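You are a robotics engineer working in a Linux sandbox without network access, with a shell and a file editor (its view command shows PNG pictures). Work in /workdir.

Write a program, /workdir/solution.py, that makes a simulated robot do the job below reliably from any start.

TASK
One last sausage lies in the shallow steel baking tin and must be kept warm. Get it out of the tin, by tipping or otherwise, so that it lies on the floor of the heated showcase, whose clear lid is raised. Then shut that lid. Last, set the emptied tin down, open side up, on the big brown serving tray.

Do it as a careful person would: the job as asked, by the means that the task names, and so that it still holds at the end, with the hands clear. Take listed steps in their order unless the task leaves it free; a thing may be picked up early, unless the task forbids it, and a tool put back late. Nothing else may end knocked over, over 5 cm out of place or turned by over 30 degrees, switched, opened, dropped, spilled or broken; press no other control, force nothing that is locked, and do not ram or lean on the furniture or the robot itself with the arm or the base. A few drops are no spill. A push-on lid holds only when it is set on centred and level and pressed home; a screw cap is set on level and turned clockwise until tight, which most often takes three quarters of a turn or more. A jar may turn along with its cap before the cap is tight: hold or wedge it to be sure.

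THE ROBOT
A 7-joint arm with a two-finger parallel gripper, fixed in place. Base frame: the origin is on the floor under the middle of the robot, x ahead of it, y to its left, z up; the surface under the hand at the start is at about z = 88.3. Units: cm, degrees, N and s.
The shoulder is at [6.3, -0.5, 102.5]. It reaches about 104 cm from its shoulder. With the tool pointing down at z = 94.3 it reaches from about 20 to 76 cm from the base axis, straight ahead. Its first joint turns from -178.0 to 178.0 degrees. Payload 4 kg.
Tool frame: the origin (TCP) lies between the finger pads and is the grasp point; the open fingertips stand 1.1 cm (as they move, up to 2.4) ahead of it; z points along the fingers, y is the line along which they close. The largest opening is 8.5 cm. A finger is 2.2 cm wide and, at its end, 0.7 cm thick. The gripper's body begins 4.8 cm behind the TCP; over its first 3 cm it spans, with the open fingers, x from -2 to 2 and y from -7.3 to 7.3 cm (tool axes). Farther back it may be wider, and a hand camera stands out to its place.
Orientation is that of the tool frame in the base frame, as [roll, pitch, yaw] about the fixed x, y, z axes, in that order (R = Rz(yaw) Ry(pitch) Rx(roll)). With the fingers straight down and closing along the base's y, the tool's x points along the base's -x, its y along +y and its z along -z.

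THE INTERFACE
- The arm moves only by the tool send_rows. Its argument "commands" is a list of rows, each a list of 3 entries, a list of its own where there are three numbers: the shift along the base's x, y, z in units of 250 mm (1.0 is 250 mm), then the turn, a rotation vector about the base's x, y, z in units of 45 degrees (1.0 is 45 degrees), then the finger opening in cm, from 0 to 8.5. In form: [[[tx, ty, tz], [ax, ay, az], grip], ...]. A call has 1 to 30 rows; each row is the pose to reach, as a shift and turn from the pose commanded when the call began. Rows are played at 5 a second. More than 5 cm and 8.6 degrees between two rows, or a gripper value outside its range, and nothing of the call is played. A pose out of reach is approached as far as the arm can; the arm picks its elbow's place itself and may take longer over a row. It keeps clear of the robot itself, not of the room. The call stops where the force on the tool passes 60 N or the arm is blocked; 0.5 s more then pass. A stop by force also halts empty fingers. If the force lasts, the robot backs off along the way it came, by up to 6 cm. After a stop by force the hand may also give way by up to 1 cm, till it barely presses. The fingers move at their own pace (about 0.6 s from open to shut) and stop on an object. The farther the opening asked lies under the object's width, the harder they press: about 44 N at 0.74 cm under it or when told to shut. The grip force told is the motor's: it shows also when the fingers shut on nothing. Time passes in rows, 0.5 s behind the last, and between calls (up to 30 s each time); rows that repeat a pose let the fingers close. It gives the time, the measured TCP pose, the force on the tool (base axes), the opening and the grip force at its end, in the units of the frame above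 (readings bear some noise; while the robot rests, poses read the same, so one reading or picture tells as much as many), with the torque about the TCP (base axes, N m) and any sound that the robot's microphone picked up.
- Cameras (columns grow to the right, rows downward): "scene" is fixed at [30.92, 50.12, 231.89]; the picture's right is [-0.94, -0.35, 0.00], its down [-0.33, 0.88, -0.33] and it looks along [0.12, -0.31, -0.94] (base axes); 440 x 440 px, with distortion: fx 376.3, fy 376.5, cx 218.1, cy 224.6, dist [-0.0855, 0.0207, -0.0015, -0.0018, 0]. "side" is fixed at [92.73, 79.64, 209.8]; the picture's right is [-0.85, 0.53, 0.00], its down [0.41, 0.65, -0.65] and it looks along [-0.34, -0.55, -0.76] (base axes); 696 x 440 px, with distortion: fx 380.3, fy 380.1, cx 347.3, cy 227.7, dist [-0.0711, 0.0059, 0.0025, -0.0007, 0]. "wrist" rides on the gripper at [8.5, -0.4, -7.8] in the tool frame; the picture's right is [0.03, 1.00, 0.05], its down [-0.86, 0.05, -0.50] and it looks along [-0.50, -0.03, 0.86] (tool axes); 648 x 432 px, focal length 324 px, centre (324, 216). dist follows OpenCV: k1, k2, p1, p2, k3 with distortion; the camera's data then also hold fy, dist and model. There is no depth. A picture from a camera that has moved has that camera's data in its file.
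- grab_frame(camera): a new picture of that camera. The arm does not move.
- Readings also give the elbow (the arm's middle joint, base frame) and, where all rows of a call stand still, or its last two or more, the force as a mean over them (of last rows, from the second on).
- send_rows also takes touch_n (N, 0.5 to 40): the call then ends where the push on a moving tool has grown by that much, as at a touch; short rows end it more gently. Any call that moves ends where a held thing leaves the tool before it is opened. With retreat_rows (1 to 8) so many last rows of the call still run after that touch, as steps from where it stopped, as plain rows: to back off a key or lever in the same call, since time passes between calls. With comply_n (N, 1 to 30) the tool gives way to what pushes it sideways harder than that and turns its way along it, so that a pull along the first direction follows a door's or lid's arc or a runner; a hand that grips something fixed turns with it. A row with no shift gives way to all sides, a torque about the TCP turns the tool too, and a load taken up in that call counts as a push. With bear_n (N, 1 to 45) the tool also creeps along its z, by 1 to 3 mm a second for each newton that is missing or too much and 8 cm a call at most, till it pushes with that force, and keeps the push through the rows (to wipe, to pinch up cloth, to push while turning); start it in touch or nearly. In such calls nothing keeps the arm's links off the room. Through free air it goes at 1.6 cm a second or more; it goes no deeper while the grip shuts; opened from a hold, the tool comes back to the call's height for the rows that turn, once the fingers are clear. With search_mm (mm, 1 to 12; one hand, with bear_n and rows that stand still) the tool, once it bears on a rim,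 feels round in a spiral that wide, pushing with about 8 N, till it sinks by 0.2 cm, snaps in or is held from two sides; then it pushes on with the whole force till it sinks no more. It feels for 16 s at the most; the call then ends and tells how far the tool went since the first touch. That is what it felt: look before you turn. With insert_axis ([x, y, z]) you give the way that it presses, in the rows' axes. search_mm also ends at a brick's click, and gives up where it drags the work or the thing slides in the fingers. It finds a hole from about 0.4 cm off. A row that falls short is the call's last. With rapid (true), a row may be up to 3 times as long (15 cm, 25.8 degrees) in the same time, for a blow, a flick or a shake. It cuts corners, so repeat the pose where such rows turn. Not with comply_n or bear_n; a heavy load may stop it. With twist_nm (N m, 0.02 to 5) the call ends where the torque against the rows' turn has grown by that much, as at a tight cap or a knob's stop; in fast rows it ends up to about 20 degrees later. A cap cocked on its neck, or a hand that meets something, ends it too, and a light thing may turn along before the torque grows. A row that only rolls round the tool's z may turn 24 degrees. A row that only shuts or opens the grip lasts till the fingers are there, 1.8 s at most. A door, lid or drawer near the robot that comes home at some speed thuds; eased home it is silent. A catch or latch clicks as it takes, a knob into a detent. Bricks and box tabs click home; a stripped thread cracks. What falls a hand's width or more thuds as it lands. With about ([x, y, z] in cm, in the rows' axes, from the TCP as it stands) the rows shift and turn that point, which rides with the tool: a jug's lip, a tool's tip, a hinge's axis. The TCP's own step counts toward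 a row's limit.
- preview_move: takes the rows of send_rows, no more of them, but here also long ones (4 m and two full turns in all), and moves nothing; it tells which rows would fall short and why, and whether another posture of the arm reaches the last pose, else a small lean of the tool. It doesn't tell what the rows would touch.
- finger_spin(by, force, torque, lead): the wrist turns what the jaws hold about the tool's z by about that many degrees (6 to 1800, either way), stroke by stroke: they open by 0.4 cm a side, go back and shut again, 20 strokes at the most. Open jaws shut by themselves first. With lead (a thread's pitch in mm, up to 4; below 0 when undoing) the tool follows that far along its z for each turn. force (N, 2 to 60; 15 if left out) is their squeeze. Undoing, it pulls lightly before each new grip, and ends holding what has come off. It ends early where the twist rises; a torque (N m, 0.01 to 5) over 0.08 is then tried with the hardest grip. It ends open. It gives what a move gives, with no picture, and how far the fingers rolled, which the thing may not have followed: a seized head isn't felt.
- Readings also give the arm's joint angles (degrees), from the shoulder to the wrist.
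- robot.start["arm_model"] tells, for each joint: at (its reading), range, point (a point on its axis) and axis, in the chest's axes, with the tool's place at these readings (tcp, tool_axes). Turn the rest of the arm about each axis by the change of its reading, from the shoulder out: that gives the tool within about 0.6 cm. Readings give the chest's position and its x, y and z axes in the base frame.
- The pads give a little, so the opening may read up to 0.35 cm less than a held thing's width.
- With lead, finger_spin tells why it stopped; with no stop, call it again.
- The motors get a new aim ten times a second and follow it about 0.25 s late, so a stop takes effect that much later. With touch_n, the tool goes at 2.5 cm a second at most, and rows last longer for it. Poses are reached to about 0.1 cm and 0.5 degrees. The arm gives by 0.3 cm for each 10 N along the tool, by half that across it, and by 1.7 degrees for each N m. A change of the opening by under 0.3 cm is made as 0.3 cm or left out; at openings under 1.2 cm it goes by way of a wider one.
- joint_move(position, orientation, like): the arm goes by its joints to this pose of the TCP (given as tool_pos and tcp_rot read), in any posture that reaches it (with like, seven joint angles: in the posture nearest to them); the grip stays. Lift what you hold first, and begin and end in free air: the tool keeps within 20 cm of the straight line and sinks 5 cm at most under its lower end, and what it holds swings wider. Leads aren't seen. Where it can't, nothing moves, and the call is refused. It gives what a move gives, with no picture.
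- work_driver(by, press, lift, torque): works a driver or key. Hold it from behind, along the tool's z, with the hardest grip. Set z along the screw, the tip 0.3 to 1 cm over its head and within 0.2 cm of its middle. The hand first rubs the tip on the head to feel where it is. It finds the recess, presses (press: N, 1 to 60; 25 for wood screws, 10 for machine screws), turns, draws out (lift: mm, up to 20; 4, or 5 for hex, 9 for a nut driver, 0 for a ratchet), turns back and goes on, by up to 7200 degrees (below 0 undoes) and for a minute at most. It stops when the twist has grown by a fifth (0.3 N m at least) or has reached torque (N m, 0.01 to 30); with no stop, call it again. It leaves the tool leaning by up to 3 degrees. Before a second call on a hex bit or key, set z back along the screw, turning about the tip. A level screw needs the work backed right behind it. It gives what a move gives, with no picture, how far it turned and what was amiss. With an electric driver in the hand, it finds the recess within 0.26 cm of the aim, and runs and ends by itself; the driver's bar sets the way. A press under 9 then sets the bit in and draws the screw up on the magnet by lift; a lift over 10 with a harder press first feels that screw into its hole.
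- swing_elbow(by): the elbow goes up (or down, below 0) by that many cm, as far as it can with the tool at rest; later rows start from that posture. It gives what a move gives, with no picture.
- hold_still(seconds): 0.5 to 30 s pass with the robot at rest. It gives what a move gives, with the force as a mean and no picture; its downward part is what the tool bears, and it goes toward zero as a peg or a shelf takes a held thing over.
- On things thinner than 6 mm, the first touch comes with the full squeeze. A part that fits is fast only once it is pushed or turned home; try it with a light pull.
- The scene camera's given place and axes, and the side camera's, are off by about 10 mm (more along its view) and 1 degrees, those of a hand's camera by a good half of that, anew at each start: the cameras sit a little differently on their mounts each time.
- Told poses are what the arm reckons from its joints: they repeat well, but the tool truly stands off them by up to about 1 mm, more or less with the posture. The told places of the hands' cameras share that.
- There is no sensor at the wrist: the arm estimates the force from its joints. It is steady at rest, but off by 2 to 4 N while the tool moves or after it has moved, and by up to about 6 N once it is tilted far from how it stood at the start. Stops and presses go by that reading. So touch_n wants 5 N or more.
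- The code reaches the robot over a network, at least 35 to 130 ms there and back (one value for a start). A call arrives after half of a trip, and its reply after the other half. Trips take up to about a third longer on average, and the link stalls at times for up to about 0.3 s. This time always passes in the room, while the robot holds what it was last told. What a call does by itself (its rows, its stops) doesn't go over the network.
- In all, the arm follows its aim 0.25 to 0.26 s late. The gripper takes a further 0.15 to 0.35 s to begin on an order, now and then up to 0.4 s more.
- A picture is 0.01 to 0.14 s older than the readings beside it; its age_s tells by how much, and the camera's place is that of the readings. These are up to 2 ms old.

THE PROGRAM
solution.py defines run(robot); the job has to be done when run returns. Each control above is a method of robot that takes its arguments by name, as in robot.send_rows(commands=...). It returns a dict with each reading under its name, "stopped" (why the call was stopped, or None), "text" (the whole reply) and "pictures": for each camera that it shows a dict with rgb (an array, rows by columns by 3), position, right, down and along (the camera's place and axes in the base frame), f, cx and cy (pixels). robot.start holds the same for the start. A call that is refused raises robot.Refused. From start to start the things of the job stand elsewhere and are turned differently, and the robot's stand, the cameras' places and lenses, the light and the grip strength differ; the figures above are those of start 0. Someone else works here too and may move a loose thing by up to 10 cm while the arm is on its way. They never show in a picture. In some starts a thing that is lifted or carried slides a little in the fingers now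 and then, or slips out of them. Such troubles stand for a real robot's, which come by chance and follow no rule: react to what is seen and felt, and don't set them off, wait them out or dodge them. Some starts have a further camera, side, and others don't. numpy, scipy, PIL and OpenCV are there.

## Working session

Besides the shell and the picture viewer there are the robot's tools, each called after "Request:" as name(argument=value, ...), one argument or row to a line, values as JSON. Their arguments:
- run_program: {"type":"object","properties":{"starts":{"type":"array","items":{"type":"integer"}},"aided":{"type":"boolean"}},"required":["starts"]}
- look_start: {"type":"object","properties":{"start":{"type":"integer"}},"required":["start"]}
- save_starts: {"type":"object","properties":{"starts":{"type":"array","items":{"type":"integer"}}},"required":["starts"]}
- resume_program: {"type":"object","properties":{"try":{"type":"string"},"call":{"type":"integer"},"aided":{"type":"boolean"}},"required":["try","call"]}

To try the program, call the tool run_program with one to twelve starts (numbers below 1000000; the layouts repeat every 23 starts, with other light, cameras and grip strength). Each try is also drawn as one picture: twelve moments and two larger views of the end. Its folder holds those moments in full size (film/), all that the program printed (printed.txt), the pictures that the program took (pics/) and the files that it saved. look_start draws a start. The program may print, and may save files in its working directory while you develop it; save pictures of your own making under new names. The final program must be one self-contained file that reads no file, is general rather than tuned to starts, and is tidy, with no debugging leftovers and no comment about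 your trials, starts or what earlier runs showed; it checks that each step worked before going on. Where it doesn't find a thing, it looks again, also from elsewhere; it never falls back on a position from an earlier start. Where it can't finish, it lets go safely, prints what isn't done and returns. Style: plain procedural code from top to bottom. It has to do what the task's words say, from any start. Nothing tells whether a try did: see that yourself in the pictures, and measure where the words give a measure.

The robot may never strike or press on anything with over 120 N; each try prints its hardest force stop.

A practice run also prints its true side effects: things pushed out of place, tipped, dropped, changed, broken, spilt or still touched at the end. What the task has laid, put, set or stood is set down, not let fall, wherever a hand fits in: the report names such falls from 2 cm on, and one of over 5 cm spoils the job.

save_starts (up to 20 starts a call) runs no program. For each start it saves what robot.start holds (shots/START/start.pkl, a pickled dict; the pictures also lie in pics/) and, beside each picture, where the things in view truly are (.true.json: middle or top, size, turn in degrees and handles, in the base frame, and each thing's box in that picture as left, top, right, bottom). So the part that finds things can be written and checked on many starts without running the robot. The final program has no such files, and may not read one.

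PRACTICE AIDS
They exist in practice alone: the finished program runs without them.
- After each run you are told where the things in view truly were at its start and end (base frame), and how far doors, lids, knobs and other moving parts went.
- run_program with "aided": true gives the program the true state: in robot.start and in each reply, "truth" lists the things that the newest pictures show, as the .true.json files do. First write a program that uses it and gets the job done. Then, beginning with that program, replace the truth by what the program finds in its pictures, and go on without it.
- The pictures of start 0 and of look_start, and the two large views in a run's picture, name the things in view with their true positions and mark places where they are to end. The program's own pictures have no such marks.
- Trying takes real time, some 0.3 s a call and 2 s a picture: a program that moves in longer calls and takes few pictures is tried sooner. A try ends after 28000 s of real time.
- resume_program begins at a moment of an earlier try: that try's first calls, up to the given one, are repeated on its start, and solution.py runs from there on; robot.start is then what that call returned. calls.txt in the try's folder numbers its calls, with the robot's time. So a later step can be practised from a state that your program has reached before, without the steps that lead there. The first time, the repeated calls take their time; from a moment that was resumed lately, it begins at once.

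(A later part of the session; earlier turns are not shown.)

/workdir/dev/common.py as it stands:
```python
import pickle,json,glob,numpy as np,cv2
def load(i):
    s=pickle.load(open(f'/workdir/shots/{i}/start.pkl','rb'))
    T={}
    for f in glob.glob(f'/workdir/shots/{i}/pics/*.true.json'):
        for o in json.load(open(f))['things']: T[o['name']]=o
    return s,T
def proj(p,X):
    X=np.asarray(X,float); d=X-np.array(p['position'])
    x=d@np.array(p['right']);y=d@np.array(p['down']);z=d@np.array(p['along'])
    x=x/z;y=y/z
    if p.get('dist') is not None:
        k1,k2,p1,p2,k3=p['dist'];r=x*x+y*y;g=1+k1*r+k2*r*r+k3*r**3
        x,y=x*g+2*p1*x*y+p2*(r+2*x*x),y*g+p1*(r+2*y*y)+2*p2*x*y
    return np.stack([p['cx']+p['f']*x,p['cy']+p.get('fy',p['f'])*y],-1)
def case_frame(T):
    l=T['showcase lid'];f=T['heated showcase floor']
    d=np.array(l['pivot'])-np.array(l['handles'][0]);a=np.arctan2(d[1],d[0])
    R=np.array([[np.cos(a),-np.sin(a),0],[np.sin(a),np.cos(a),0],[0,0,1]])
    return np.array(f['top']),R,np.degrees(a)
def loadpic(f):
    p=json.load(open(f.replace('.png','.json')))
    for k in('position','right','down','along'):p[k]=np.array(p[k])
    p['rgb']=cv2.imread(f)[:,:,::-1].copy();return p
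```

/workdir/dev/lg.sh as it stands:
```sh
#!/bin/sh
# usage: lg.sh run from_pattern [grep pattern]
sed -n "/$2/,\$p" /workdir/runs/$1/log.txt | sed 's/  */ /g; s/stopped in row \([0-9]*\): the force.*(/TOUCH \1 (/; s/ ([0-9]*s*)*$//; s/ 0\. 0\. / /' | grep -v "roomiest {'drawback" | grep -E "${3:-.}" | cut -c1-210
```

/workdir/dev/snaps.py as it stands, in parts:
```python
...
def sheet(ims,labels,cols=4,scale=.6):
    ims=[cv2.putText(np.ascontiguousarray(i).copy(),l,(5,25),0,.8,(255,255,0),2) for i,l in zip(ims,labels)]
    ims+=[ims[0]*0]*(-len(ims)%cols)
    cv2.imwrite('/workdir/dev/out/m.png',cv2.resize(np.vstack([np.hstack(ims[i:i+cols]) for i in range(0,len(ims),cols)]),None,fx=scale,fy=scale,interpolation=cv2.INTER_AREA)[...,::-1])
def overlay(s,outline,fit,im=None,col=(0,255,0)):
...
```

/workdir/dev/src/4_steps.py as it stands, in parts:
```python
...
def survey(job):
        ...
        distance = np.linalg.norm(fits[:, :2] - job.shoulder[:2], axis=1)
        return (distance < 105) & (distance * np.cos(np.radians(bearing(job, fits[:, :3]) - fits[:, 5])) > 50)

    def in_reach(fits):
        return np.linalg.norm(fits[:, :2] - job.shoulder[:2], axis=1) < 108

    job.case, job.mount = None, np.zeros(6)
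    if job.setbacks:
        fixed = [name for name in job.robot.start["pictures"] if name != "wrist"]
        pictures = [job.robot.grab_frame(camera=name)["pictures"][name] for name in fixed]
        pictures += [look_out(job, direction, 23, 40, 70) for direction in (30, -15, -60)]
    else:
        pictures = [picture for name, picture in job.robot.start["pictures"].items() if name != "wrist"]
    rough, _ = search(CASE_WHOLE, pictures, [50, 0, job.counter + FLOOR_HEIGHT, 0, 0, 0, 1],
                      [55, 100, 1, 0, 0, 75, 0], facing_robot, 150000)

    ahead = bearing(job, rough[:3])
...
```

Request:
run_program(
  starts=[47,49,51,53,59,60,61,62,63,64,65,66],
  aided=true,
)

```text
start 47: the program ran to its end; ended at 219 s after 89 calls; force stops 0; side effects: none; picture: runs/011_start47/film.png
truly, at the start (base frame, cm): sausage middle [30.2, 20.6, 90.1], turned -91.0 degrees; heated showcase floor top [66.6, -16.8, 97.3], turned -91.0 degrees; showcase lid middle [62.8, -16.7, 145.3], turned to 60.5 degrees (shut 0.0, open 72.0); baking tray middle [30.2, 20.8, 89.4], turned -91.0 degrees; serving tray middle [63.2, 61.6, 89.7], turned 151.0 degrees
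truly, at the end (base frame, cm): sausage middle [60.8, -6.7, 98.3], turned -90.0 degrees; heated showcase floor top [66.6, -16.8, 97.3], turned -91.0 degrees; showcase lid middle [60.4, -16.7, 126.4], turned to -0.0 degrees (shut 0.0, open 72.0); baking tray middle [63.5, 61.9, 89.9], turned -30.0 degrees; serving tray middle [63.2, 61.6, 89.7], turned 151.0 degrees
truly, parts that move: showcase lid turns from 0 (shut) to 72 (open) degrees: 60.5 at the start, -0 to 60.5 on the way, -0 at the end; showcase heat dial turns from 0 (shut) to 180 (open) degrees: 0 at the start, 0 to 0 on the way, 0 at the end
The job is done.

start 49: the program ran to its end; ended at 477 s after 240 calls; force stops 0; side effects: spare tray was pushed out of place; picture: runs/011_start49/film.png
truly, at the start (base frame, cm): sausage middle [37.5, -1.9, 89.7], turned -91.0 degrees; heated showcase floor top [74.1, -24.4, 96.8], turned -91.0 degrees; showcase lid middle [72.9, -24.4, 147.6], turned to 71.9 degrees (shut 0.0, open 72.0); baking tray middle [37.5, -1.7, 89.0], turned -91.0 degrees; serving tray middle [76.0, 33.3, 89.3], turned -86.0 degrees; cereal bowl middle [38.9, 25.5, 90.9], turned -41.0 degrees; showcase heat dial middle [51.5, -45.9, 93.3], turned to 0.0 degrees (shut 0.0, open 180.0)
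truly, at the end (base frame, cm): sausage middle [68.1, -14.3, 97.8], turned -91.0 degrees; heated showcase floor top [74.1, -24.4, 96.8], turned -91.0 degrees; showcase lid middle [67.8, -24.3, 126.0], turned to -0.0 degrees (shut 0.0, open 72.0); baking tray middle [52.9, 22.2, 91.8], turned -134.0 degrees; serving tray middle [84.4, 37.5, 89.3], turned -80.0 degrees; cereal bowl middle [38.2, 26.2, 90.9], turned -33.0 degrees
truly, parts that move: showcase lid turns from 0 (shut) to 72 (open) degrees: 71.9 at the start, -0 to 71.9 on the way, -0 at the end; showcase heat dial turns from 0 (shut) to 180 (open) degrees: 0 at the start, 0 to 0 on the way, 0 at the end
put_tin_on_tray: stopped in row 7: the held thing left the tool; the commanded pose is now the measured one
put_tin_on_tray: stopped in row 7: the held thing left the tool; the commanded pose is now the measured one
put_tin_on_tray: stopped in row 7: the held thing left the tool; the commanded pose is now the measured one
put_tin_on_tray: stopped in row 14: the held thing left the tool; the commanded pose is now the measured one
put_tin_on_tray: stopped in row 12: the held thing left the tool; the commanded pose is now the measured one
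put_tin_on_tray: the tin does not lie still
put_tin_on_tray: no grip on the tin reaches the tray
Not done: setting the tin on the serving tray.

start 51: the program ran to its end; ended at 472 s after 224 calls; force stops 0; side effects: spare tray was pushed out of place; bowl was pushed out of place; baking tray was let fall 3 cm into its place; picture: runs/011_start51/film.png
truly, at the start (base frame, cm): sausage middle [38.1, -7.2, 89.4], turned -88.0 degrees; heated showcase floor top [69.7, -35.1, 96.5], turned -88.0 degrees; showcase lid middle [66.1, -35.2, 144.8], turned to 61.3 degrees (shut 0.0, open 72.0); baking tray middle [38.1, -7.0, 88.7], turned -88.0 degrees; serving tray middle [85.6, 28.5, 89.0], turned -25.0 degrees; cereal bowl middle [30.9, 22.8, 90.6], turned -51.0 degrees
truly, at the end (base frame, cm): sausage middle [65.3, -25.2, 97.5], turned -85.0 degrees; heated showcase floor top [69.7, -35.1, 96.5], turned -88.0 degrees; showcase lid middle [63.5, -35.3, 125.7], turned to -0.0 degrees (shut 0.0, open 72.0); baking tray middle [69.2, 21.0, 88.7], turned 69.0 degrees; serving tray middle [94.7, 40.4, 89.0], turned -44.0 degrees; cereal bowl middle [34.1, 28.6, 90.6], turned -30.0 degrees
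truly, parts that move: showcase lid turns from 0 (shut) to 72 (open) degrees: 61.3 at the start, -0 to 61.3 on the way, -0 at the end; showcase heat dial turns from 0 (shut) to 180 (open) degrees: 0 at the start, 0 to 0 on the way, 0 at the end
put_tin_on_tray: stopped in row 5: the held thing left the tool; the commanded pose is now the measured one
put_tin_on_tray: stopped in row 7: the held thing left the tool; the commanded pose is now the measured one
put_tin_on_tray: stopped in row 18: the held thing left the tool; the commanded pose is now the measured one
put_tin_on_tray: stopped in row 11: the held thing left the tool; the commanded pose is now the measured one
put_tin_on_tray: stopped in row 7: the held thing left the tool; the commanded pose is now the measured one
put_tin_on_tray: stopped in row 7: the held thing left the tool; the commanded pose is now the measured one
put_tin_on_tray: stopped in row 13: the held thing left the tool; the commanded pose is now the measured one
Not done: setting the tin on the serving tray.

start 53: the program ran to its end; ended at 432 s after 204 calls; force stops 1, the hardest at 60 N; side effects: none; picture: runs/011_start53/film.png
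truly, at the start (base frame, cm): sausage middle [37.5, 9.7, 89.6], turned -92.0 degrees; heated showcase floor top [68.3, -20.0, 96.7], turned -92.0 degrees; showcase lid middle [64.1, -19.8, 144.0], turned to 58.0 degrees (shut 0.0, open 72.0); baking tray middle [37.5, 9.9, 88.9], turned -92.0 degrees; serving tray middle [77.7, 37.0, 89.2], turned 41.0 degrees; showcase heat dial middle [45.6, -41.3, 93.2], turned to 0.0 degrees (shut 0.0, open 180.0)
truly, at the end (base frame, cm): sausage middle [63.0, -10.0, 97.7], turned -89.0 degrees; heated showcase floor top [68.3, -20.0, 96.7], turned -92.0 degrees; showcase lid middle [62.1, -19.8, 125.8], turned to -0.0 degrees (shut 0.0, open 72.0); baking tray middle [32.1, 22.2, 88.8], turned -87.0 degrees; serving tray middle [77.7, 37.0, 89.2], turned 41.0 degrees
truly, parts that move: showcase lid turns from 0 (shut) to 72 (open) degrees: 58 at the start, -0 to 58 on the way, -0 at the end; showcase heat dial turns from 0 (shut) to 180 (open) degrees: 0 at the start, 0 to 0 on the way, 0 at the end
put_tin_on_tray: the fingers missed the tin's wall
put_tin_on_tray: stopped in row 6: the force on the tool passed its limit at 60 N (the readings are from after the stop); the commanded pose is now the measured one
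put_tin_on_tray: stopped in row 7: the held thing left the tool; the commanded pose is now the measured one
put_tin_on_tray: stopped in row 7: the held thing left the tool; the commanded pose is now the measured one
put_tin_on_tray: stopped in row 7: the held thing left the tool; the commanded pose is now the measured one
put_tin_on_tray: the tin slipped out
put_tin_on_tray: stopped in row 7: the held thing left the tool; the commanded pose is now the measured one
Not done: setting the tin on the serving tray.

start 59: the program ran to its end; ended at 240 s after 101 calls; force stops 0; side effects: none; picture: runs/011_start59/film.png
truly, at the start (base frame, cm): sausage middle [33.2, 20.9, 90.0], turned -89.0 degrees; heated showcase floor top [71.0, -25.4, 97.0], turned -89.0 degrees; showcase lid middle [66.7, -25.5, 144.4], turned to 58.0 degrees (shut 0.0, open 72.0); baking tray middle [33.2, 21.1, 89.2], turned -89.0 degrees; serving tray middle [76.0, 34.5, 89.6], turned 59.0 degrees
truly, at the end (base frame, cm): sausage middle [64.9, -15.6, 98.1], turned -87.0 degrees; heated showcase floor top [71.0, -25.4, 97.0], turned -89.0 degrees; showcase lid middle [64.8, -25.5, 126.2], turned to -0.0 degrees (shut 0.0, open 72.0); baking tray middle [76.5, 34.1, 89.7], turned 60.0 degrees; serving tray middle [76.0, 34.5, 89.6], turned 59.0 degrees
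truly, parts that move: showcase lid turns from 0 (shut) to 72 (open) degrees: 58 at the start, -0 to 58 on the way, -0 at the end
The job is done.

start 60: the program ran to its end; ended at 229 s after 72 calls; force stops 0; side effects: none; picture: runs/011_start60/film.png
truly, at the start (base frame, cm): sausage middle [42.1, 15.6, 89.0], turned -50.0 degrees; heated showcase floor top [85.6, 21.3, 96.2], turned -50.0 degrees; showcase lid middle [84.1, 20.1, 146.3], turned to 68.9 degrees (shut 0.0, open 72.0); baking tray middle [42.0, 15.8, 88.3], turned -50.0 degrees; serving tray middle [51.3, 76.6, 88.6], turned -11.0 degrees; showcase heat dial middle [82.7, -9.7, 92.7], turned to 0.0 degrees (shut 0.0, open 180.0)
truly, at the end (base frame, cm): sausage middle [42.1, 15.6, 89.0], turned -50.0 degrees; heated showcase floor top [85.6, 21.3, 96.2], turned -50.0 degrees; showcase lid middle [84.1, 20.1, 146.3], turned to 68.9 degrees (shut 0.0, open 72.0); baking tray middle [42.0, 15.8, 88.3], turned -50.0 degrees; serving tray middle [51.3, 76.6, 88.6], turned -11.0 degrees; cereal bowl middle [19.6, 40.9, 90.3], turned -34.0 degrees
truly, parts that move: showcase lid turns from 0 (shut) to 72 (open) degrees: 68.9 at the start, 68.9 to 68.9 on the way, 68.9 at the end; showcase heat dial turns from 0 (shut) to 180 (open) degrees: 0 at the start, 0 to 0 on the way, 0 at the end
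survey: the arm fell short
survey: the arm fell short
survey: the arm fell short
survey: the arm fell short
survey: the arm fell short
survey: the arm fell short
survey: the arm fell short
Not done: laying the sausage in the showcase, shutting the lid, setting the tin on the serving tray.

start 61: the program ran to its end; ended at 372 s after 216 calls; force stops 0; side effects: none; picture: runs/011_start61/film.png
truly, at the start (base frame, cm): sausage middle [42.0, 6.7, 89.9], turned -88.0 degrees; heated showcase floor top [75.9, -21.1, 97.0], turned -88.0 degrees; showcase lid middle [72.3, -21.2, 145.2], turned to 61.1 degrees (shut 0.0, open 72.0); baking tray middle [42.0, 7.0, 89.1], turned -88.0 degrees; serving tray middle [80.8, 43.8, 89.4], turned -174.0 degrees
truly, at the end (base frame, cm): sausage middle [69.6, -11.3, 98.1], turned -88.0 degrees; heated showcase floor top [75.9, -21.1, 97.0], turned -88.0 degrees; showcase lid middle [69.7, -21.3, 126.1], turned to -0.0 degrees (shut 0.0, open 72.0); baking tray middle [36.3, 0.7, 89.0], turned -89.0 degrees; serving tray middle [80.8, 43.8, 89.4], turned -174.0 degrees
truly, parts that move: showcase lid turns from 0 (shut) to 72 (open) degrees: 61.1 at the start, -0 to 61.1 on the way, -0 at the end; showcase heat dial turns from 0 (shut) to 180 (open) degrees: 0 at the start, 0 to 0 on the way, 0 at the end
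put_tin_on_tray: the tin does not lie still
put_tin_on_tray: the tin does not lie still
put_tin_on_tray: the tin does not lie still
put_tin_on_tray: the arm fell short
put_tin_on_tray: the arm fell short
put_tin_on_tray: the arm fell short
put_tin_on_tray: the tin does not lie still
Not done: setting the tin on the serving tray.

start 62: the program ran to its end; ended at 468 s after 233 calls; force stops 0; side effects: none; picture: runs/011_start62/film.png
truly, at the start (base frame, cm): sausage middle [17.3, -31.7, 90.3], turned -129.0 degrees; heated showcase floor top [25.4, -80.9, 97.5], turned -129.0 degrees; showcase lid middle [22.5, -78.5, 145.6], turned to 60.6 degrees (shut 0.0, open 72.0); baking tray middle [17.4, -31.5, 89.7], turned -129.0 degrees; serving tray middle [71.1, -43.4, 90.0], turned -57.0 degrees; cereal bowl middle [37.2, -11.1, 91.6], turned -84.0 degrees; bread plate middle [37.6, -5.8, 75.5], turned 53.0 degrees
truly, at the end (base frame, cm): sausage middle [30.3, -65.4, 98.5], turned -128.0 degrees; heated showcase floor top [25.4, -80.9, 97.5], turned -129.0 degrees; showcase lid middle [20.6, -77.0, 126.7], turned to -0.0 degrees (shut 0.0, open 72.0); baking tray middle [71.0, -42.6, 90.2], turned -56.0 degrees; serving tray middle [71.3, -43.5, 90.0], turned -57.0 degrees; cereal bowl middle [37.2, -11.1, 91.6], turned -84.0 degrees; bread plate middle [37.6, -5.8, 75.5], turned 53.0 degrees
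truly, parts that move: showcase lid turns from 0 (shut) to 72 (open) degrees: 60.6 at the start, -0 to 60.6 on the way, -0 at the end; showcase heat dial turns from 0 (shut) to 180 (open) degrees: 0 at the start, 0 to 0 on the way, 0 at the end
put_tin_on_tray: stopped in row 4: the held thing left the tool; the commanded pose is now the measured one
put_tin_on_tray: stopped in row 12: the held thing left the tool; the commanded pose is now the measured one
put_tin_on_tray: stopped in row 14: the held thing left the tool; the commanded pose is now the measured one
put_tin_on_tray: stopped in row 16: the held thing left the tool; the commanded pose is now the measured one
put_tin_on_tray: stopped in row 2: the held thing left the tool; the commanded pose is now the measured one
The job is done.

start 63: the program ran to its end; ended at 236 s after 102 calls; force stops 0; side effects: none; picture: runs/011_start63/film.png
truly, at the start (base frame, cm): sausage middle [37.6, 2.6, 90.1], turned -86.0 degrees; heated showcase floor top [77.9, -39.2, 97.3], turned -86.0 degrees; showcase lid middle [73.3, -39.5, 144.2], turned to 56.0 degrees (shut 0.0, open 72.0); baking tray middle [37.6, 2.8, 89.5], turned -86.0 degrees; serving tray middle [65.4, 38.7, 89.8], turned 14.0 degrees; cereal bowl middle [33.4, 38.1, 91.4], turned -127.0 degrees
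truly, at the end (base frame, cm): sausage middle [70.8, -24.7, 98.3], turned -85.0 degrees; heated showcase floor top [77.9, -39.2, 97.3], turned -86.0 degrees; showcase lid middle [71.7, -39.7, 126.5], turned to -0.0 degrees (shut 0.0, open 72.0); baking tray middle [65.6, 39.1, 90.0], turned -176.0 degrees; serving tray middle [65.4, 38.7, 89.8], turned 14.0 degrees; cereal bowl middle [33.4, 38.1, 91.4], turned -127.0 degrees
truly, parts that move: showcase lid turns from 0 (shut) to 72 (open) degrees: 56 at the start, -0 to 56 on the way, -0 at the end; showcase heat dial turns from 0 (shut) to 180 (open) degrees: 0 at the start, 0 to 0 on the way, 0 at the end
The job is done.

start 64: the program ran to its end; ended at 233 s after 71 calls; force stops 0; side effects: none; picture: runs/011_start64/film.png
truly, at the start (base frame, cm): sausage middle [29.5, 31.9, 90.4], turned -45.0 degrees; heated showcase floor top [83.9, 30.3, 97.6], turned -45.0 degrees; showcase lid middle [81.4, 27.7, 145.9], turned to 61.2 degrees (shut 0.0, open 72.0); baking tray middle [29.4, 32.0, 89.8], turned -45.0 degrees; serving tray middle [37.8, 85.1, 90.2], turned -180.0 degrees
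truly, at the end (base frame, cm): sausage middle [29.5, 31.9, 90.4], turned -45.0 degrees; heated showcase floor top [83.9, 30.3, 97.6], turned -45.0 degrees; showcase lid middle [81.4, 27.7, 145.9], turned to 61.2 degrees (shut 0.0, open 72.0); baking tray middle [29.4, 32.0, 89.8], turned -45.0 degrees; serving tray middle [37.8, 85.1, 90.2], turned -180.0 degrees
truly, parts that move: showcase lid turns from 0 (shut) to 72 (open) degrees: 61.2 at the start, 61.2 to 61.2 on the way, 61.2 at the end
survey: the arm fell short
survey: the arm fell short
survey: the arm fell short
survey: the arm fell short
survey: the arm fell short
survey: the arm fell short
survey: the arm fell short
Not done: laying the sausage in the showcase, shutting the lid, setting the tin on the serving tray.

start 65: the program ran to its end; ended at 293 s after 138 calls; force stops 0; side effects: none; picture: runs/011_start65/film.png
truly, at the start (base frame, cm): sausage middle [33.4, 23.3, 89.7], turned -91.0 degrees; heated showcase floor top [69.9, -10.8, 96.7], turned -91.0 degrees; showcase lid middle [66.7, -10.7, 145.5], turned to 63.1 degrees (shut 0.0, open 72.0); baking tray middle [33.4, 23.5, 88.9], turned -91.0 degrees; serving tray middle [77.4, 64.9, 89.3], turned 93.0 degrees
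truly, at the end (base frame, cm): sausage middle [64.0, -0.7, 97.9], turned -90.0 degrees; heated showcase floor top [69.9, -10.8, 96.7], turned -91.0 degrees; showcase lid middle [63.7, -10.7, 125.9], turned to -0.0 degrees (shut 0.0, open 72.0); baking tray middle [77.3, 64.3, 89.4], turned -86.0 degrees; serving tray middle [77.4, 64.9, 89.3], turned 93.0 degrees
truly, parts that move: showcase lid turns from 0 (shut) to 72 (open) degrees: 63.1 at the start, -0 to 63.1 on the way, -0 at the end; showcase heat dial turns from 0 (shut) to 180 (open) degrees: 0 at the start, 0 to 0 on the way, 0 at the end
put_tin_on_tray: the fingers missed the tin's wall
The job is done.

start 66: the program ran to its end; ended at 293 s after 156 calls; force stops 0; side effects: none; picture: runs/011_start66/film.png
truly, at the start (base frame, cm): sausage middle [30.7, -22.4, 89.5], turned -139.0 degrees; heated showcase floor top [30.9, -71.6, 96.8], turned -139.0 degrees; showcase lid middle [29.9, -70.4, 147.2], turned to 70.4 degrees (shut 0.0, open 72.0); baking tray middle [30.8, -22.2, 88.9], turned -139.0 degrees; serving tray middle [88.7, -29.5, 89.2], turned -93.0 degrees; cereal bowl middle [57.2, 2.2, 90.9], turned -96.0 degrees
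truly, at the end (base frame, cm): sausage middle [30.6, -22.3, 89.4], turned -133.0 degrees; heated showcase floor top [30.9, -71.6, 96.8], turned -139.0 degrees; showcase lid middle [29.9, -70.4, 147.2], turned to 70.4 degrees (shut 0.0, open 72.0); baking tray middle [30.8, -22.2, 88.9], turned -139.0 degrees; serving tray middle [88.7, -29.5, 89.2], turned -93.0 degrees; cereal bowl middle [57.2, 2.2, 90.9], turned -96.0 degrees
truly, parts that move: showcase lid turns from 0 (shut) to 72 (open) degrees: 70.4 at the start, 70.4 to 70.4 on the way, 70.4 at the end
put_sausage_in: the showcase's floor is out of reach
put_sausage_in: the showcase's floor is out of reach
put_sausage_in: the showcase's floor is out of reach
put_sausage_in: the showcase's floor is out of reach
put_sausage_in: the showcase's floor is out of reach
put_sausage_in: the showcase's floor is out of reach
put_sausage_in: the showcase's floor is out of reach
Not done: laying the sausage in the showcase, shutting the lid, setting the tin on the serving tray.
```

```bash
cd /workdir/dev && for s in 49 51 53 62 65 47 59 63; do echo == $s; ./lg.sh 011_start$s "shut_lid ====" "RAISED|tin_plan|set_fingers 0.00|left" | grep -v "put_tin_on_tray RAISED" | sed 's/stopped in row/row/; s/: the held thing left the tool.*//; s/follow -> \[[^]]*\]//; s/ q \[[^]]*\]//; s/room.*//' | cut -c1-130; done
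```

```text
== 49
t161 tin_plan grip (0, 12, -90, 20) bowl -7.4 d 11.2 
t175 tin_plan grip (0, 12, -90, 20) bowl -8.4 d 12.8 
t188 tin_plan grip (0, 12, -90, 20) bowl -8.3 d 12.7 
t205 set_fingers 0.00 p [29.39 -2.37 91.04] gap 0.55 27.0N F [-1.5, -0.5, 3.0]
t207  | p [28.85 -2.28 99.05] gap 0.00 22.1N F [1.0, -0.2, 0.5] | row 7
t230 tin_plan grip (0, 12, -90, -20) bowl -4.6 d 8.1 
t247 set_fingers 0.00 p [27.65 -0.49 91.01] gap 0.55 26.4N F [1.4, -1.0, 2.0]
t249  | p [27.18 -0.53 99.05] gap 0.00 21.8N F [2.8, 1.0, 0.2] | row 7
t271 tin_plan grip (0, 5, -90, 20) bowl -8.2 d 13.7 
t288 set_fingers 0.00 p [27.54 -2.46 91.09] gap 0.68 27.3N F [0.3, -0.2, 2.1]
t290  | p [26.92 -2.4 99.12] gap 0.00 23.1N F [1.7, -1.0, 0.4] | row 7
t313 tin_plan grip (0, 12, -90, 20) bowl -6.9 d 10.9 
t327 tin_plan grip (0, 12, -90, -30) bowl -4.9 d 7.1 
t346 set_fingers 0.00 p [27.59 -0.06 91. ] gap 0.55 26.7N F [1.6, -0.4, 2.2]
t351  | p [35.7 18.2 99.08] gap 0.00 22.9N F [0.3, 0.3, -0.5] | row 14
t372 tin_way RAISED Setback('found no free way for the tin')
t372 tin_plan grip (0, 5, -90, 0) bowl -2.7 d 1.2 
t390 set_fingers 0.00 p [33.07 13.24 90.98] gap 0.68 28.2N F [-1.0, 2.0, 1.2]
t395  | p [50.36 32.2 98.8 ] gap 0.00 21.0N F [2.7, -0.1, -1.8] | row 12
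t466 tin_plan RAISED Setback('no grip on the tin reaches the tray')
== 51
t172 tin_plan grip (0, 12, -90, 0) bowl 2.0 d 3.6 
t190 tin_plan grip (0, 5, -90, 0) bowl 5.1 d 4.4 
t208 set_fingers 0.00 p [ 23.68 -11.09 90.59] gap 0.65 24.4N F [-5.9, -2.2, 5.0]
t211  | p [ 23.69 -15.27 98.46] gap 0.00 20.3N F [0.1, 1.4, 1.4] | row 5
t234 tin_plan grip (0, 12, 90, 0) bowl -8.0 d 12.8 
t251 set_fingers 0.00 p [ 23.65 -15.45 90.54] gap 0.53 23.2N F [-8.7, -3.6, 3.9]
t253  | p [ 23.72 -15.43 98.6 ] gap 0.00 19.8N F [0.1, -0.1, 1.0] | row 7
t276 tin_plan grip (0, 12, 90, 0) bowl -7.7 d 12.2 
t293 set_fingers 0.00 p [ 23.6 -15.18 90.54] gap 0.53 23.3N F [-0.4, -3.8, 3.3]
t299  | p [36.4 7.38 98.64] gap 0.00 20.1N F [1.1, -0.4, 2.9] | row 18
t322 tin_plan grip (180, 12, -90, -10) bowl -5.0 d 7.2 
t341 set_fingers 0.00 p [41.82 18.9 90.94] gap 0.53 22.3N F [-0.2, 0.0, 5.3]
t345  | p [48.85 20.11 98.63] gap 0.00 20.1N F [-1.1, -1.2, 2.0] | row 11
t369 tin_plan grip (0, 20, -90, -20) bowl 4.1 d -0.1 
t384 set_fingers 0.00 p [45.15 17.46 90.99] gap 0.36 21.5N F [-0.1, -1.0, 1.5]
t386  | p [45.19 17.57 98.89] gap 0.00 20.1N F [1.0, 0.6, 1.4] | row 7
t407 tin_plan grip (0, 12, -90, -20) bowl 4.0 d -0.5 
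t421 set_fingers 0.00 p [45.59 17.45 91.01] gap 0.53 23.5N F [-0.3, 0.3, 3.9]
t423  | p [45.36 17.81 98.78] gap 0.00 19.5N F [-0.8, -0.8, 0.7] | row 7
t443 tin_plan grip (0, 20, -90, -10) bowl 3.8 d -0.7 
t456 set_fingers 0.00 p [44.42 18.13 90.9 ] gap 0.36 22.1N F [0.3, -0.5, 2.1]
t462  | p [64.68 25.23 98.65] gap 0.00 18.0N F [0.2, -0.6, 1.7] | row 13
== 53
t156 tin_plan grip (0, 12, -90, -10) bowl 2.5 d 7.2 
t170 set_fingers 0.00 p [29.1 10.48 91.09] gap 0.00 21.3N F [-0.6, -1.1, 0.5]
t192 tin_plan grip (0, 12, -90, 10) bowl 1.7 d 3.3 
t207 set_fingers 0.00 p [27.31 17.77 90.78] gap 0.55 24.8N F [0.1, 0.7, 3.0]
t230 tin_plan grip (180, 20, -90, 20) bowl 0.4 d 1.1 
t248 set_fingers 0.00 p [39.68 23.21 91. ] gap 0.39 22.5N F [-0.6, 0.7, 2.1]
t250  | p [39.96 23.22 98.8 ] gap 0.00 19.7N F [1.4, 2.2, 1.2] | row 7
t275 tin_plan grip (180, 20, -90, 20) bowl 0.1 d 0.2 
t292 set_fingers 0.00 p [39.89 22.82 90.97] gap 0.35 22.8N F [1.3, 1.7, 0.7]
t294  | p [40.11 22.91 98.86] gap 0.00 19.6N F [0.6, 2.6, -0.3] | row 7
t317 tin_plan grip (180, 20, -90, 20) bowl 0.5 d -0.4 
t333 set_fingers 0.00 p [40.11 22.66 91.03] gap 0.35 22.5N F [1.7, 1.9, 1.5]
t336  | p [40.26 22.8 98.78] gap 0.00 21.5N F [1.3, 1.9, 1.4] | row 7
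t361 tin_plan grip (180, 20, -90, 20) bowl 0.6 d -1.4 
t378 set_fingers 0.00 p [40.17 22.44 91.01] gap 0.35 22.8N F [1.2, 1.3, 1.4]
t402 tin_plan grip (180, 20, -90, 20) bowl 0.6 d 0.1 
t420 set_fingers 0.00 p [40.56 22.67 90.99] gap 0.35 22.7N F [1.2, 2.1, -0.6]
t422  | p [40.7 22.84 98.82] gap 0.00 18.5N F [-1.2, 2.0, 1.7] | row 7
== 62
t162 tin_plan grip (180, 12, -90, 40) bowl 0.2 d 5.5 
t174 tin_plan grip (180, 12, -90, 40) bowl 0.8 d 5.4 
t189 set_fingers 0.00 p [ 24.62 -35.33 91.82] gap 0.50 22.1N F [1.5, -0.7, -2.0]
t192  | p [ 26.55 -31.91 99.55] gap 0.00 17.1N F [-0.2, -0.2, -4.6] | row 4
t220 tin_plan grip (180, 20, -90, 40) bowl 0.0 d 3.7 
t236 set_fingers 0.00 p [ 26.03 -33.59 91.79] gap 0.40 19.8N F [0.6, 1.5, -3.9]
t241  | p [ 32.99 -17.39 99.54] gap 0.00 18.6N F [-1.7, -0.8, -1.8] | row 12
t267 tin_plan grip (180, 20, -90, -40) bowl 1.7 d 6.0 
t282 set_fingers 0.00 p [ 33.07 -21.33 91.66] gap 0.40 20.2N F [2.6, 0.2, -2.2]
t288  | p [ 45.52 -22.24 99.44] gap 0.00 17.8N F [0.2, 1.3, -5.9] | row 14
t310 tin_plan grip (180, 5, -90, 30) bowl 3.2 d 5.4 
t322 tin_plan grip (180, 5, -90, 30) bowl 3.6 d 5.9 
t366 tin_plan grip (180, 5, -90, 40) bowl 3.1 d 7.4 
t381 set_fingers 0.00 p [ 41.12 -22.78 93.09] gap 0.72 22.8N F [-3.1, -0.3, 6.8]
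t390  | p [ 76.27 -35.8 100.27] gap 0.00 19.0N F [-1.1, 0.5, -1.1] | row 16
t424 tin_plan grip (0, 12, 90, -20) bowl 19.7 d -0.7 
t438 set_fingers 0.00 p [ 60.9 -44.03 92.34] gap 0.58 21.3N F [-2.4, -2.3, 2.6]
t441  | p [ 63.64 -47.72 100.26] gap 0.00 18.8N F [-0.4, -1.0, 2.2] | row 2
== 65
t154 tin_plan grip (0, 12, -90, 10) bowl 2.7 d 8.2 
t170 set_fingers 0.00 p [24.99 22.86 90.81] gap 0.00 34.6N F [0.0, 1.0, 0.3]
t193 tin_plan grip (0, 12, -90, 10) bowl 2.5 d 6.9 
t208 set_fingers 0.00 p [29.94 18.15 91.03] gap 0.53 40.5N F [-0.5, 1.5, 4.7]
t247 tin_plan grip (0, 20, -90, 40) bowl 3.6 d 3.3 
t262 set_fingers 0.00 p [43.42 38.64 91.09] gap 0.40 39.9N F [-0.6, 0.2, -0.5]
== 47
t167 tin_plan grip (0, 20, -90, 0) bowl 2.8 d 0.4 
t184 set_fingers 0.00 p [22.29 20.57 91.29] gap 0.35 35.0N F [0.6, -0.9, 0.1]
== 59
t161 tin_plan grip (180, 20, -90, 10) bowl 3.5 d 0.4 
t176 tin_plan grip (180, 20, -90, 10) bowl 3.3 d 0.4 
t191 tin_plan grip (180, 20, -90, 10) bowl 3.5 d 0.3 
t208 set_fingers 0.00 p [41.9 21.68 91.28] gap 0.41 41.7N F [2.4, 0.6, 2.1]
== 63
t159 tin_plan grip (180, 20, 90, 0) bowl 3.0 d 0.7 
t173 tin_plan grip (180, 20, 90, 0) bowl 3.2 d 0.7 
t187 tin_plan grip (180, 20, 90, 0) bowl 3.0 d 0.7 
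t204 set_fingers 0.00 p [45.99 3.28 91.49] gap 0.37 27.7N F [-0.3, -1.8, -0.6]
```

View /workdir/runs/011_start53/film.png

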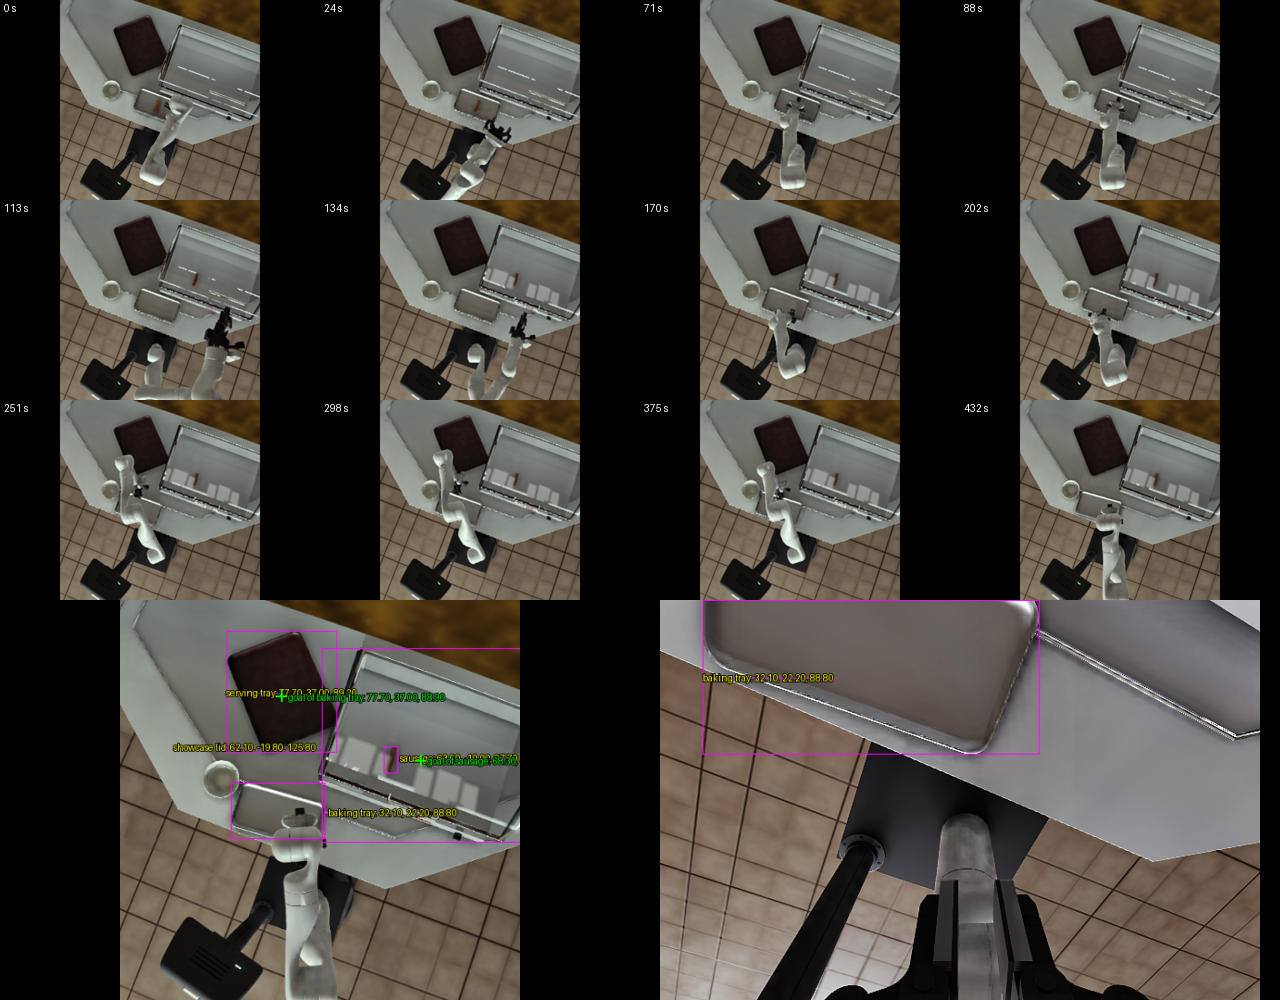

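```bash
cd /workdir/dev && for s in 011_start65 011_start47 011_start59 011_start63 010_start0 010_start24 010_start28 010_start38 010_start39 010_start42; do echo == $s; ./lg.sh $s "shut_lid ====" | grep -A4 "set_fingers 0.00" | grep -E "follow|set_fingers" | sed 's/.*p \[\([^]]*\)\] gap \([0-9.]*\) \([0-9.]*N\) F \[[^,]*,[^,]*, \([^]]*\)\].*|\(.*\)/\2 \3 \4\5/; s/.*set_fingers.*gap \([0-9.]*\) \([0-9.]*N\).*/>> \1 \2/' | cut -c1-36 | tr '\n' ';'; echo; done; grep -h "tin_plan" ../runs/010_start*/log.txt | cut -c1-60 | head -30; python3 - <<'E'
from common import *
s,T=load(0);print(T['baking tray'],T['serving tray'])
E
```

```text
== 011_start65
>> 0.00 34.6N;>> 1.41 0.1N;1.41 0.1N 1.1;1.41 0.1N -0.5;>> 0.53 40.5N;0.40 39.7N -2.9;0.40 39.7N -4.0;0.40 39.5N -3.9;0.40 39.4N -1.9 TOUCH 14;>> 0.40 39.9N;0.40 39.7N -5.6;0.40 39.5N -4.6;0.40 39.1N -4.0;0.40 39.6N 2.9;
== 011_start47
>> 0.35 35.0N;0.35 35.5N -4.7;0.35 35.2N -4.1;0.35 35.1N -3.2;0.35 35.6N -1.0 TOUCH 15;
== 011_start59
>> 0.41 41.7N;0.41 41.8N -2.8;0.43 41.6N -3.7;0.43 41.3N -3.7;0.43 41.6N -0.8 TOUCH 14;
== 011_start63
>> 0.37 27.7N;0.44 27.8N -6.5;0.53 29.3N -4.2;0.53 29.5N -3.7;0.39 27.6N -1.3 TOUCH 15;
== 010_start0
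>> 0.36 40.8N;0.36 40.4N -4.5;0.40 40.3N -5.6;0.47 41.0N -4.8;
== 010_start24
>> 0.35 36.6N;0.00 32.4N -2.4 stopped in row 7: th;>> 1.40 0.1N;1.40 0.1N -2.2 the arm fell short;
== 010_start28
>> 0.53 28.5N;0.40 27.9N -6.0;0.48 28.8N -5.8;0.48 28.5N -4.9;
== 010_start38
>> 0.36 25.2N;0.00 23.2N -0.4 stopped in row 7: th;>> 1.40 0.0N;1.40 0.0N -1.0;>> 0.36 25.4N;0.40 25.6N -3.3;0.43 25.8N -2.7;0.43 26.0N -2.8;
== 010_start39
>> 0.68 26.5N;0.75 29.5N -4.7;0.00 0.0N -0.1 stopped in row 8: the;>> 1.39 0.1N;>> 0.41 41.0N;0.51 41.8N -5.0;0.51 41.7N -3.1;0.48 40.8N -3.3;
== 010_start42
>> 0.00 34.7N;>> 1.40 0.0N;1.40 0.0N 3.1;1.40 0.1N 1.9;>> 0.69 42.9N;0.41 39.5N -0.5;0.41 39.5N -4.7;0.41 39.8N -2.9;
{'name': 'baking tray', 'centre': [37.2, 20.8, 89.1], 'size': [30.7, 16.3, 1.4], 'yaw': -89.0, 'tilt': 1, 'foot_top_z': [88.3, 90.0], 'box': [203, 230, 267, 316]} {'name': 'serving tray', 'centre': [69.7, 52.1, 89.5], 'size': [40.3, 29.7, 1.9], 'yaw': 178.0, 'tilt': 0, 'foot_top_z': [88.5, 90.4], 'box': [58, 263, 187, 379]}
```

```bash
cd /workdir/dev && ./lg.sh 011_start60 "" | head -24 | cut -c1-200; echo; ./lg.sh 011_start64 "" | sed -n 2,10p; echo; ./lg.sh 011_start53 "^t207" | head -5; cat ../runs/011_start62/calls.txt | sed -n 60,80p | cut -c1-100
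```

```text
t207 set_fingers 0.00 p [27.31 17.77 90.78] gap 0.55 24.8N F [0.1, 0.7, 3.0] q [ 45 -1 5 141 1 24 50]
t209 follow -> [ 24.8 17.8 98.7 10.1 -23.8 91.6] | p [24.59 17.8 98.83] gap 0.47 23.5N F [-3.3, -2.0, -0.2] q [ 44 -18 -12 138 15 40 25] |
t211 follow -> [ 69.7 41.3 99.4 -6.7 -25. 53.6] | p [25.12 22.51 99.69] gap 0.00 20.5N F [3.8, -0.5, 0.2] q [ 33 -2 -39 124 26 56 -22] | TOUCH 6
t211 put_tin_on_tray RAISED Setback('TOUCH 6 (the readings are from after the stop); the commanded pose is now the measur
t212 set_fingers 1.40 p [25.13 22.48 99.49] gap 1.40 0.0N F [-0.1, 0.5, 2.8] q [ 33 -2 -39 124 27 56 -23]
60 141.3 s send_rows
61 141.3 s grab_frame
62 146.6 s send_rows
63 150.3 s send_rows
64 152.6 s send_rows
65 152.6 s grab_frame
66 157.8 s send_rows
67 158.5 s send_rows
68 158.6 s grab_frame
69 161.7 s send_rows
70 162.5 s send_rows
71 162.6 s grab_frame
72 168.5 s send_rows
73 168.6 s grab_frame
74 172.2 s send_rows
75 173.5 s send_rows
76 173.6 s grab_frame
77 179.7 s send_rows
78 179.7 s grab_frame
79 181.5 s send_rows
80 184.0 s send_rowssed: -e expression #1, char 0: no previous regular expression
sed: -e expression #1, char 0: no previous regular expression
```

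```bash
cd /workdir/dev && ./lg.sh 011_start60 "t" | head -9 | cut -c1-200; python3 - <<'E'
from common import *
ims=[]
for i in range(23):
    s,T=load(i);p=s['pictures']['scene'];im=p['rgb'].copy()
    for z in range(80,170,10): cv2.circle(im,tuple(map(int,proj(p,[6,0,z]))),1,(255,0,0),-1)
    ims.append(cv2.putText(im,str(i),(5,25),0,.8,(255,255,0),2))
ims=ims[:12]
cv2.imwrite('out/m.png',cv2.resize(np.vstack([np.hstack(ims[i:i+4]) for i in range(0,12,4)]),None,fx=.85,fy=.85)[...,::-1])
print(s.keys());print(s['text'][:1500])
E
```

```text
t8 follow -> [ 27. -0. 117.8 0. ] | p [ 27.03 0.01 117.74] gap 8.51 0.1N F [0.0, 1.0, -0.5] q [ 23 -15 15 95 4 100 -8] |
t10 search case [85.45 20.52 95.8 40.02 1. ] 0.35
t18 follow -> [ 20.7 19. 122.3 21.5 -12.7 59.5] | p [ 20.69 19.03 122.23] gap 8.51 0.1N F [1.0, -0.3, -1.1] q [ 20 -27 -8 97 -16 88 29] |
t21 follow -> [ -0.3 24.2 126.8 53.3 13.8 104.5] | p [ 3.82 23.14 125.96] gap 8.51 0.1N F [0.7, 0.3, -0.9] q [ 40 -40 2 108 -40 87 50] | the arm fell short
t21 survey RAISED Setback('the arm fell short')
t25 follow -> [ 25.9 11.5 128.3 35. -60.6 30. ] | p [ 25.88 11.46 128.32] gap 8.51 0.0N F [0.7, 1.3, -1.9] q [ 7 -55 6 122 -30 51 35] |
t25 snapshot 1
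t28 follow -> [ 28.2 -6. 128.3 -18.1 -67.6 -15. ] | p [ 28.22 -5.97 128.24] gap 8.51 0.0N F [1.4, -0.1, -2.9] q [-27 -56 3 122 -17 46 19] |
t28 snapshot 2
dict_keys(['stopped', 'text', 'clock', 'tool_pos', 'tcp_rot', 'wrist_force', 'ft_torque', 'finger_gap', 'grasp_force', 'joint angles', 'elbow', 'chest position', 'chest axes', 'pictures', 'arm_model'])
clock: 0.0
tool_pos: [37.13, -4.48, 112.93]
tcp_rot: [-180.0, 0.1, -180.0]
wrist_force: [0.0, 0.0, 0.0]
ft_torque: [0.0, 0.0, 0.0]
finger_gap: 8.53
grasp_force: 0.1
joint angles: [-119.0, -25.4, -73.5, 89.8, -24.5, 97.1, -136.1]
elbow: [14.2, 16.8, 140.19]
chest position: [0.0, -0.01, 102.48]
chest axes: [[1.0, 0.0, 0.0], [0.0, 1.0, 0.0], [0.0, 0.0, 1.0]]
```

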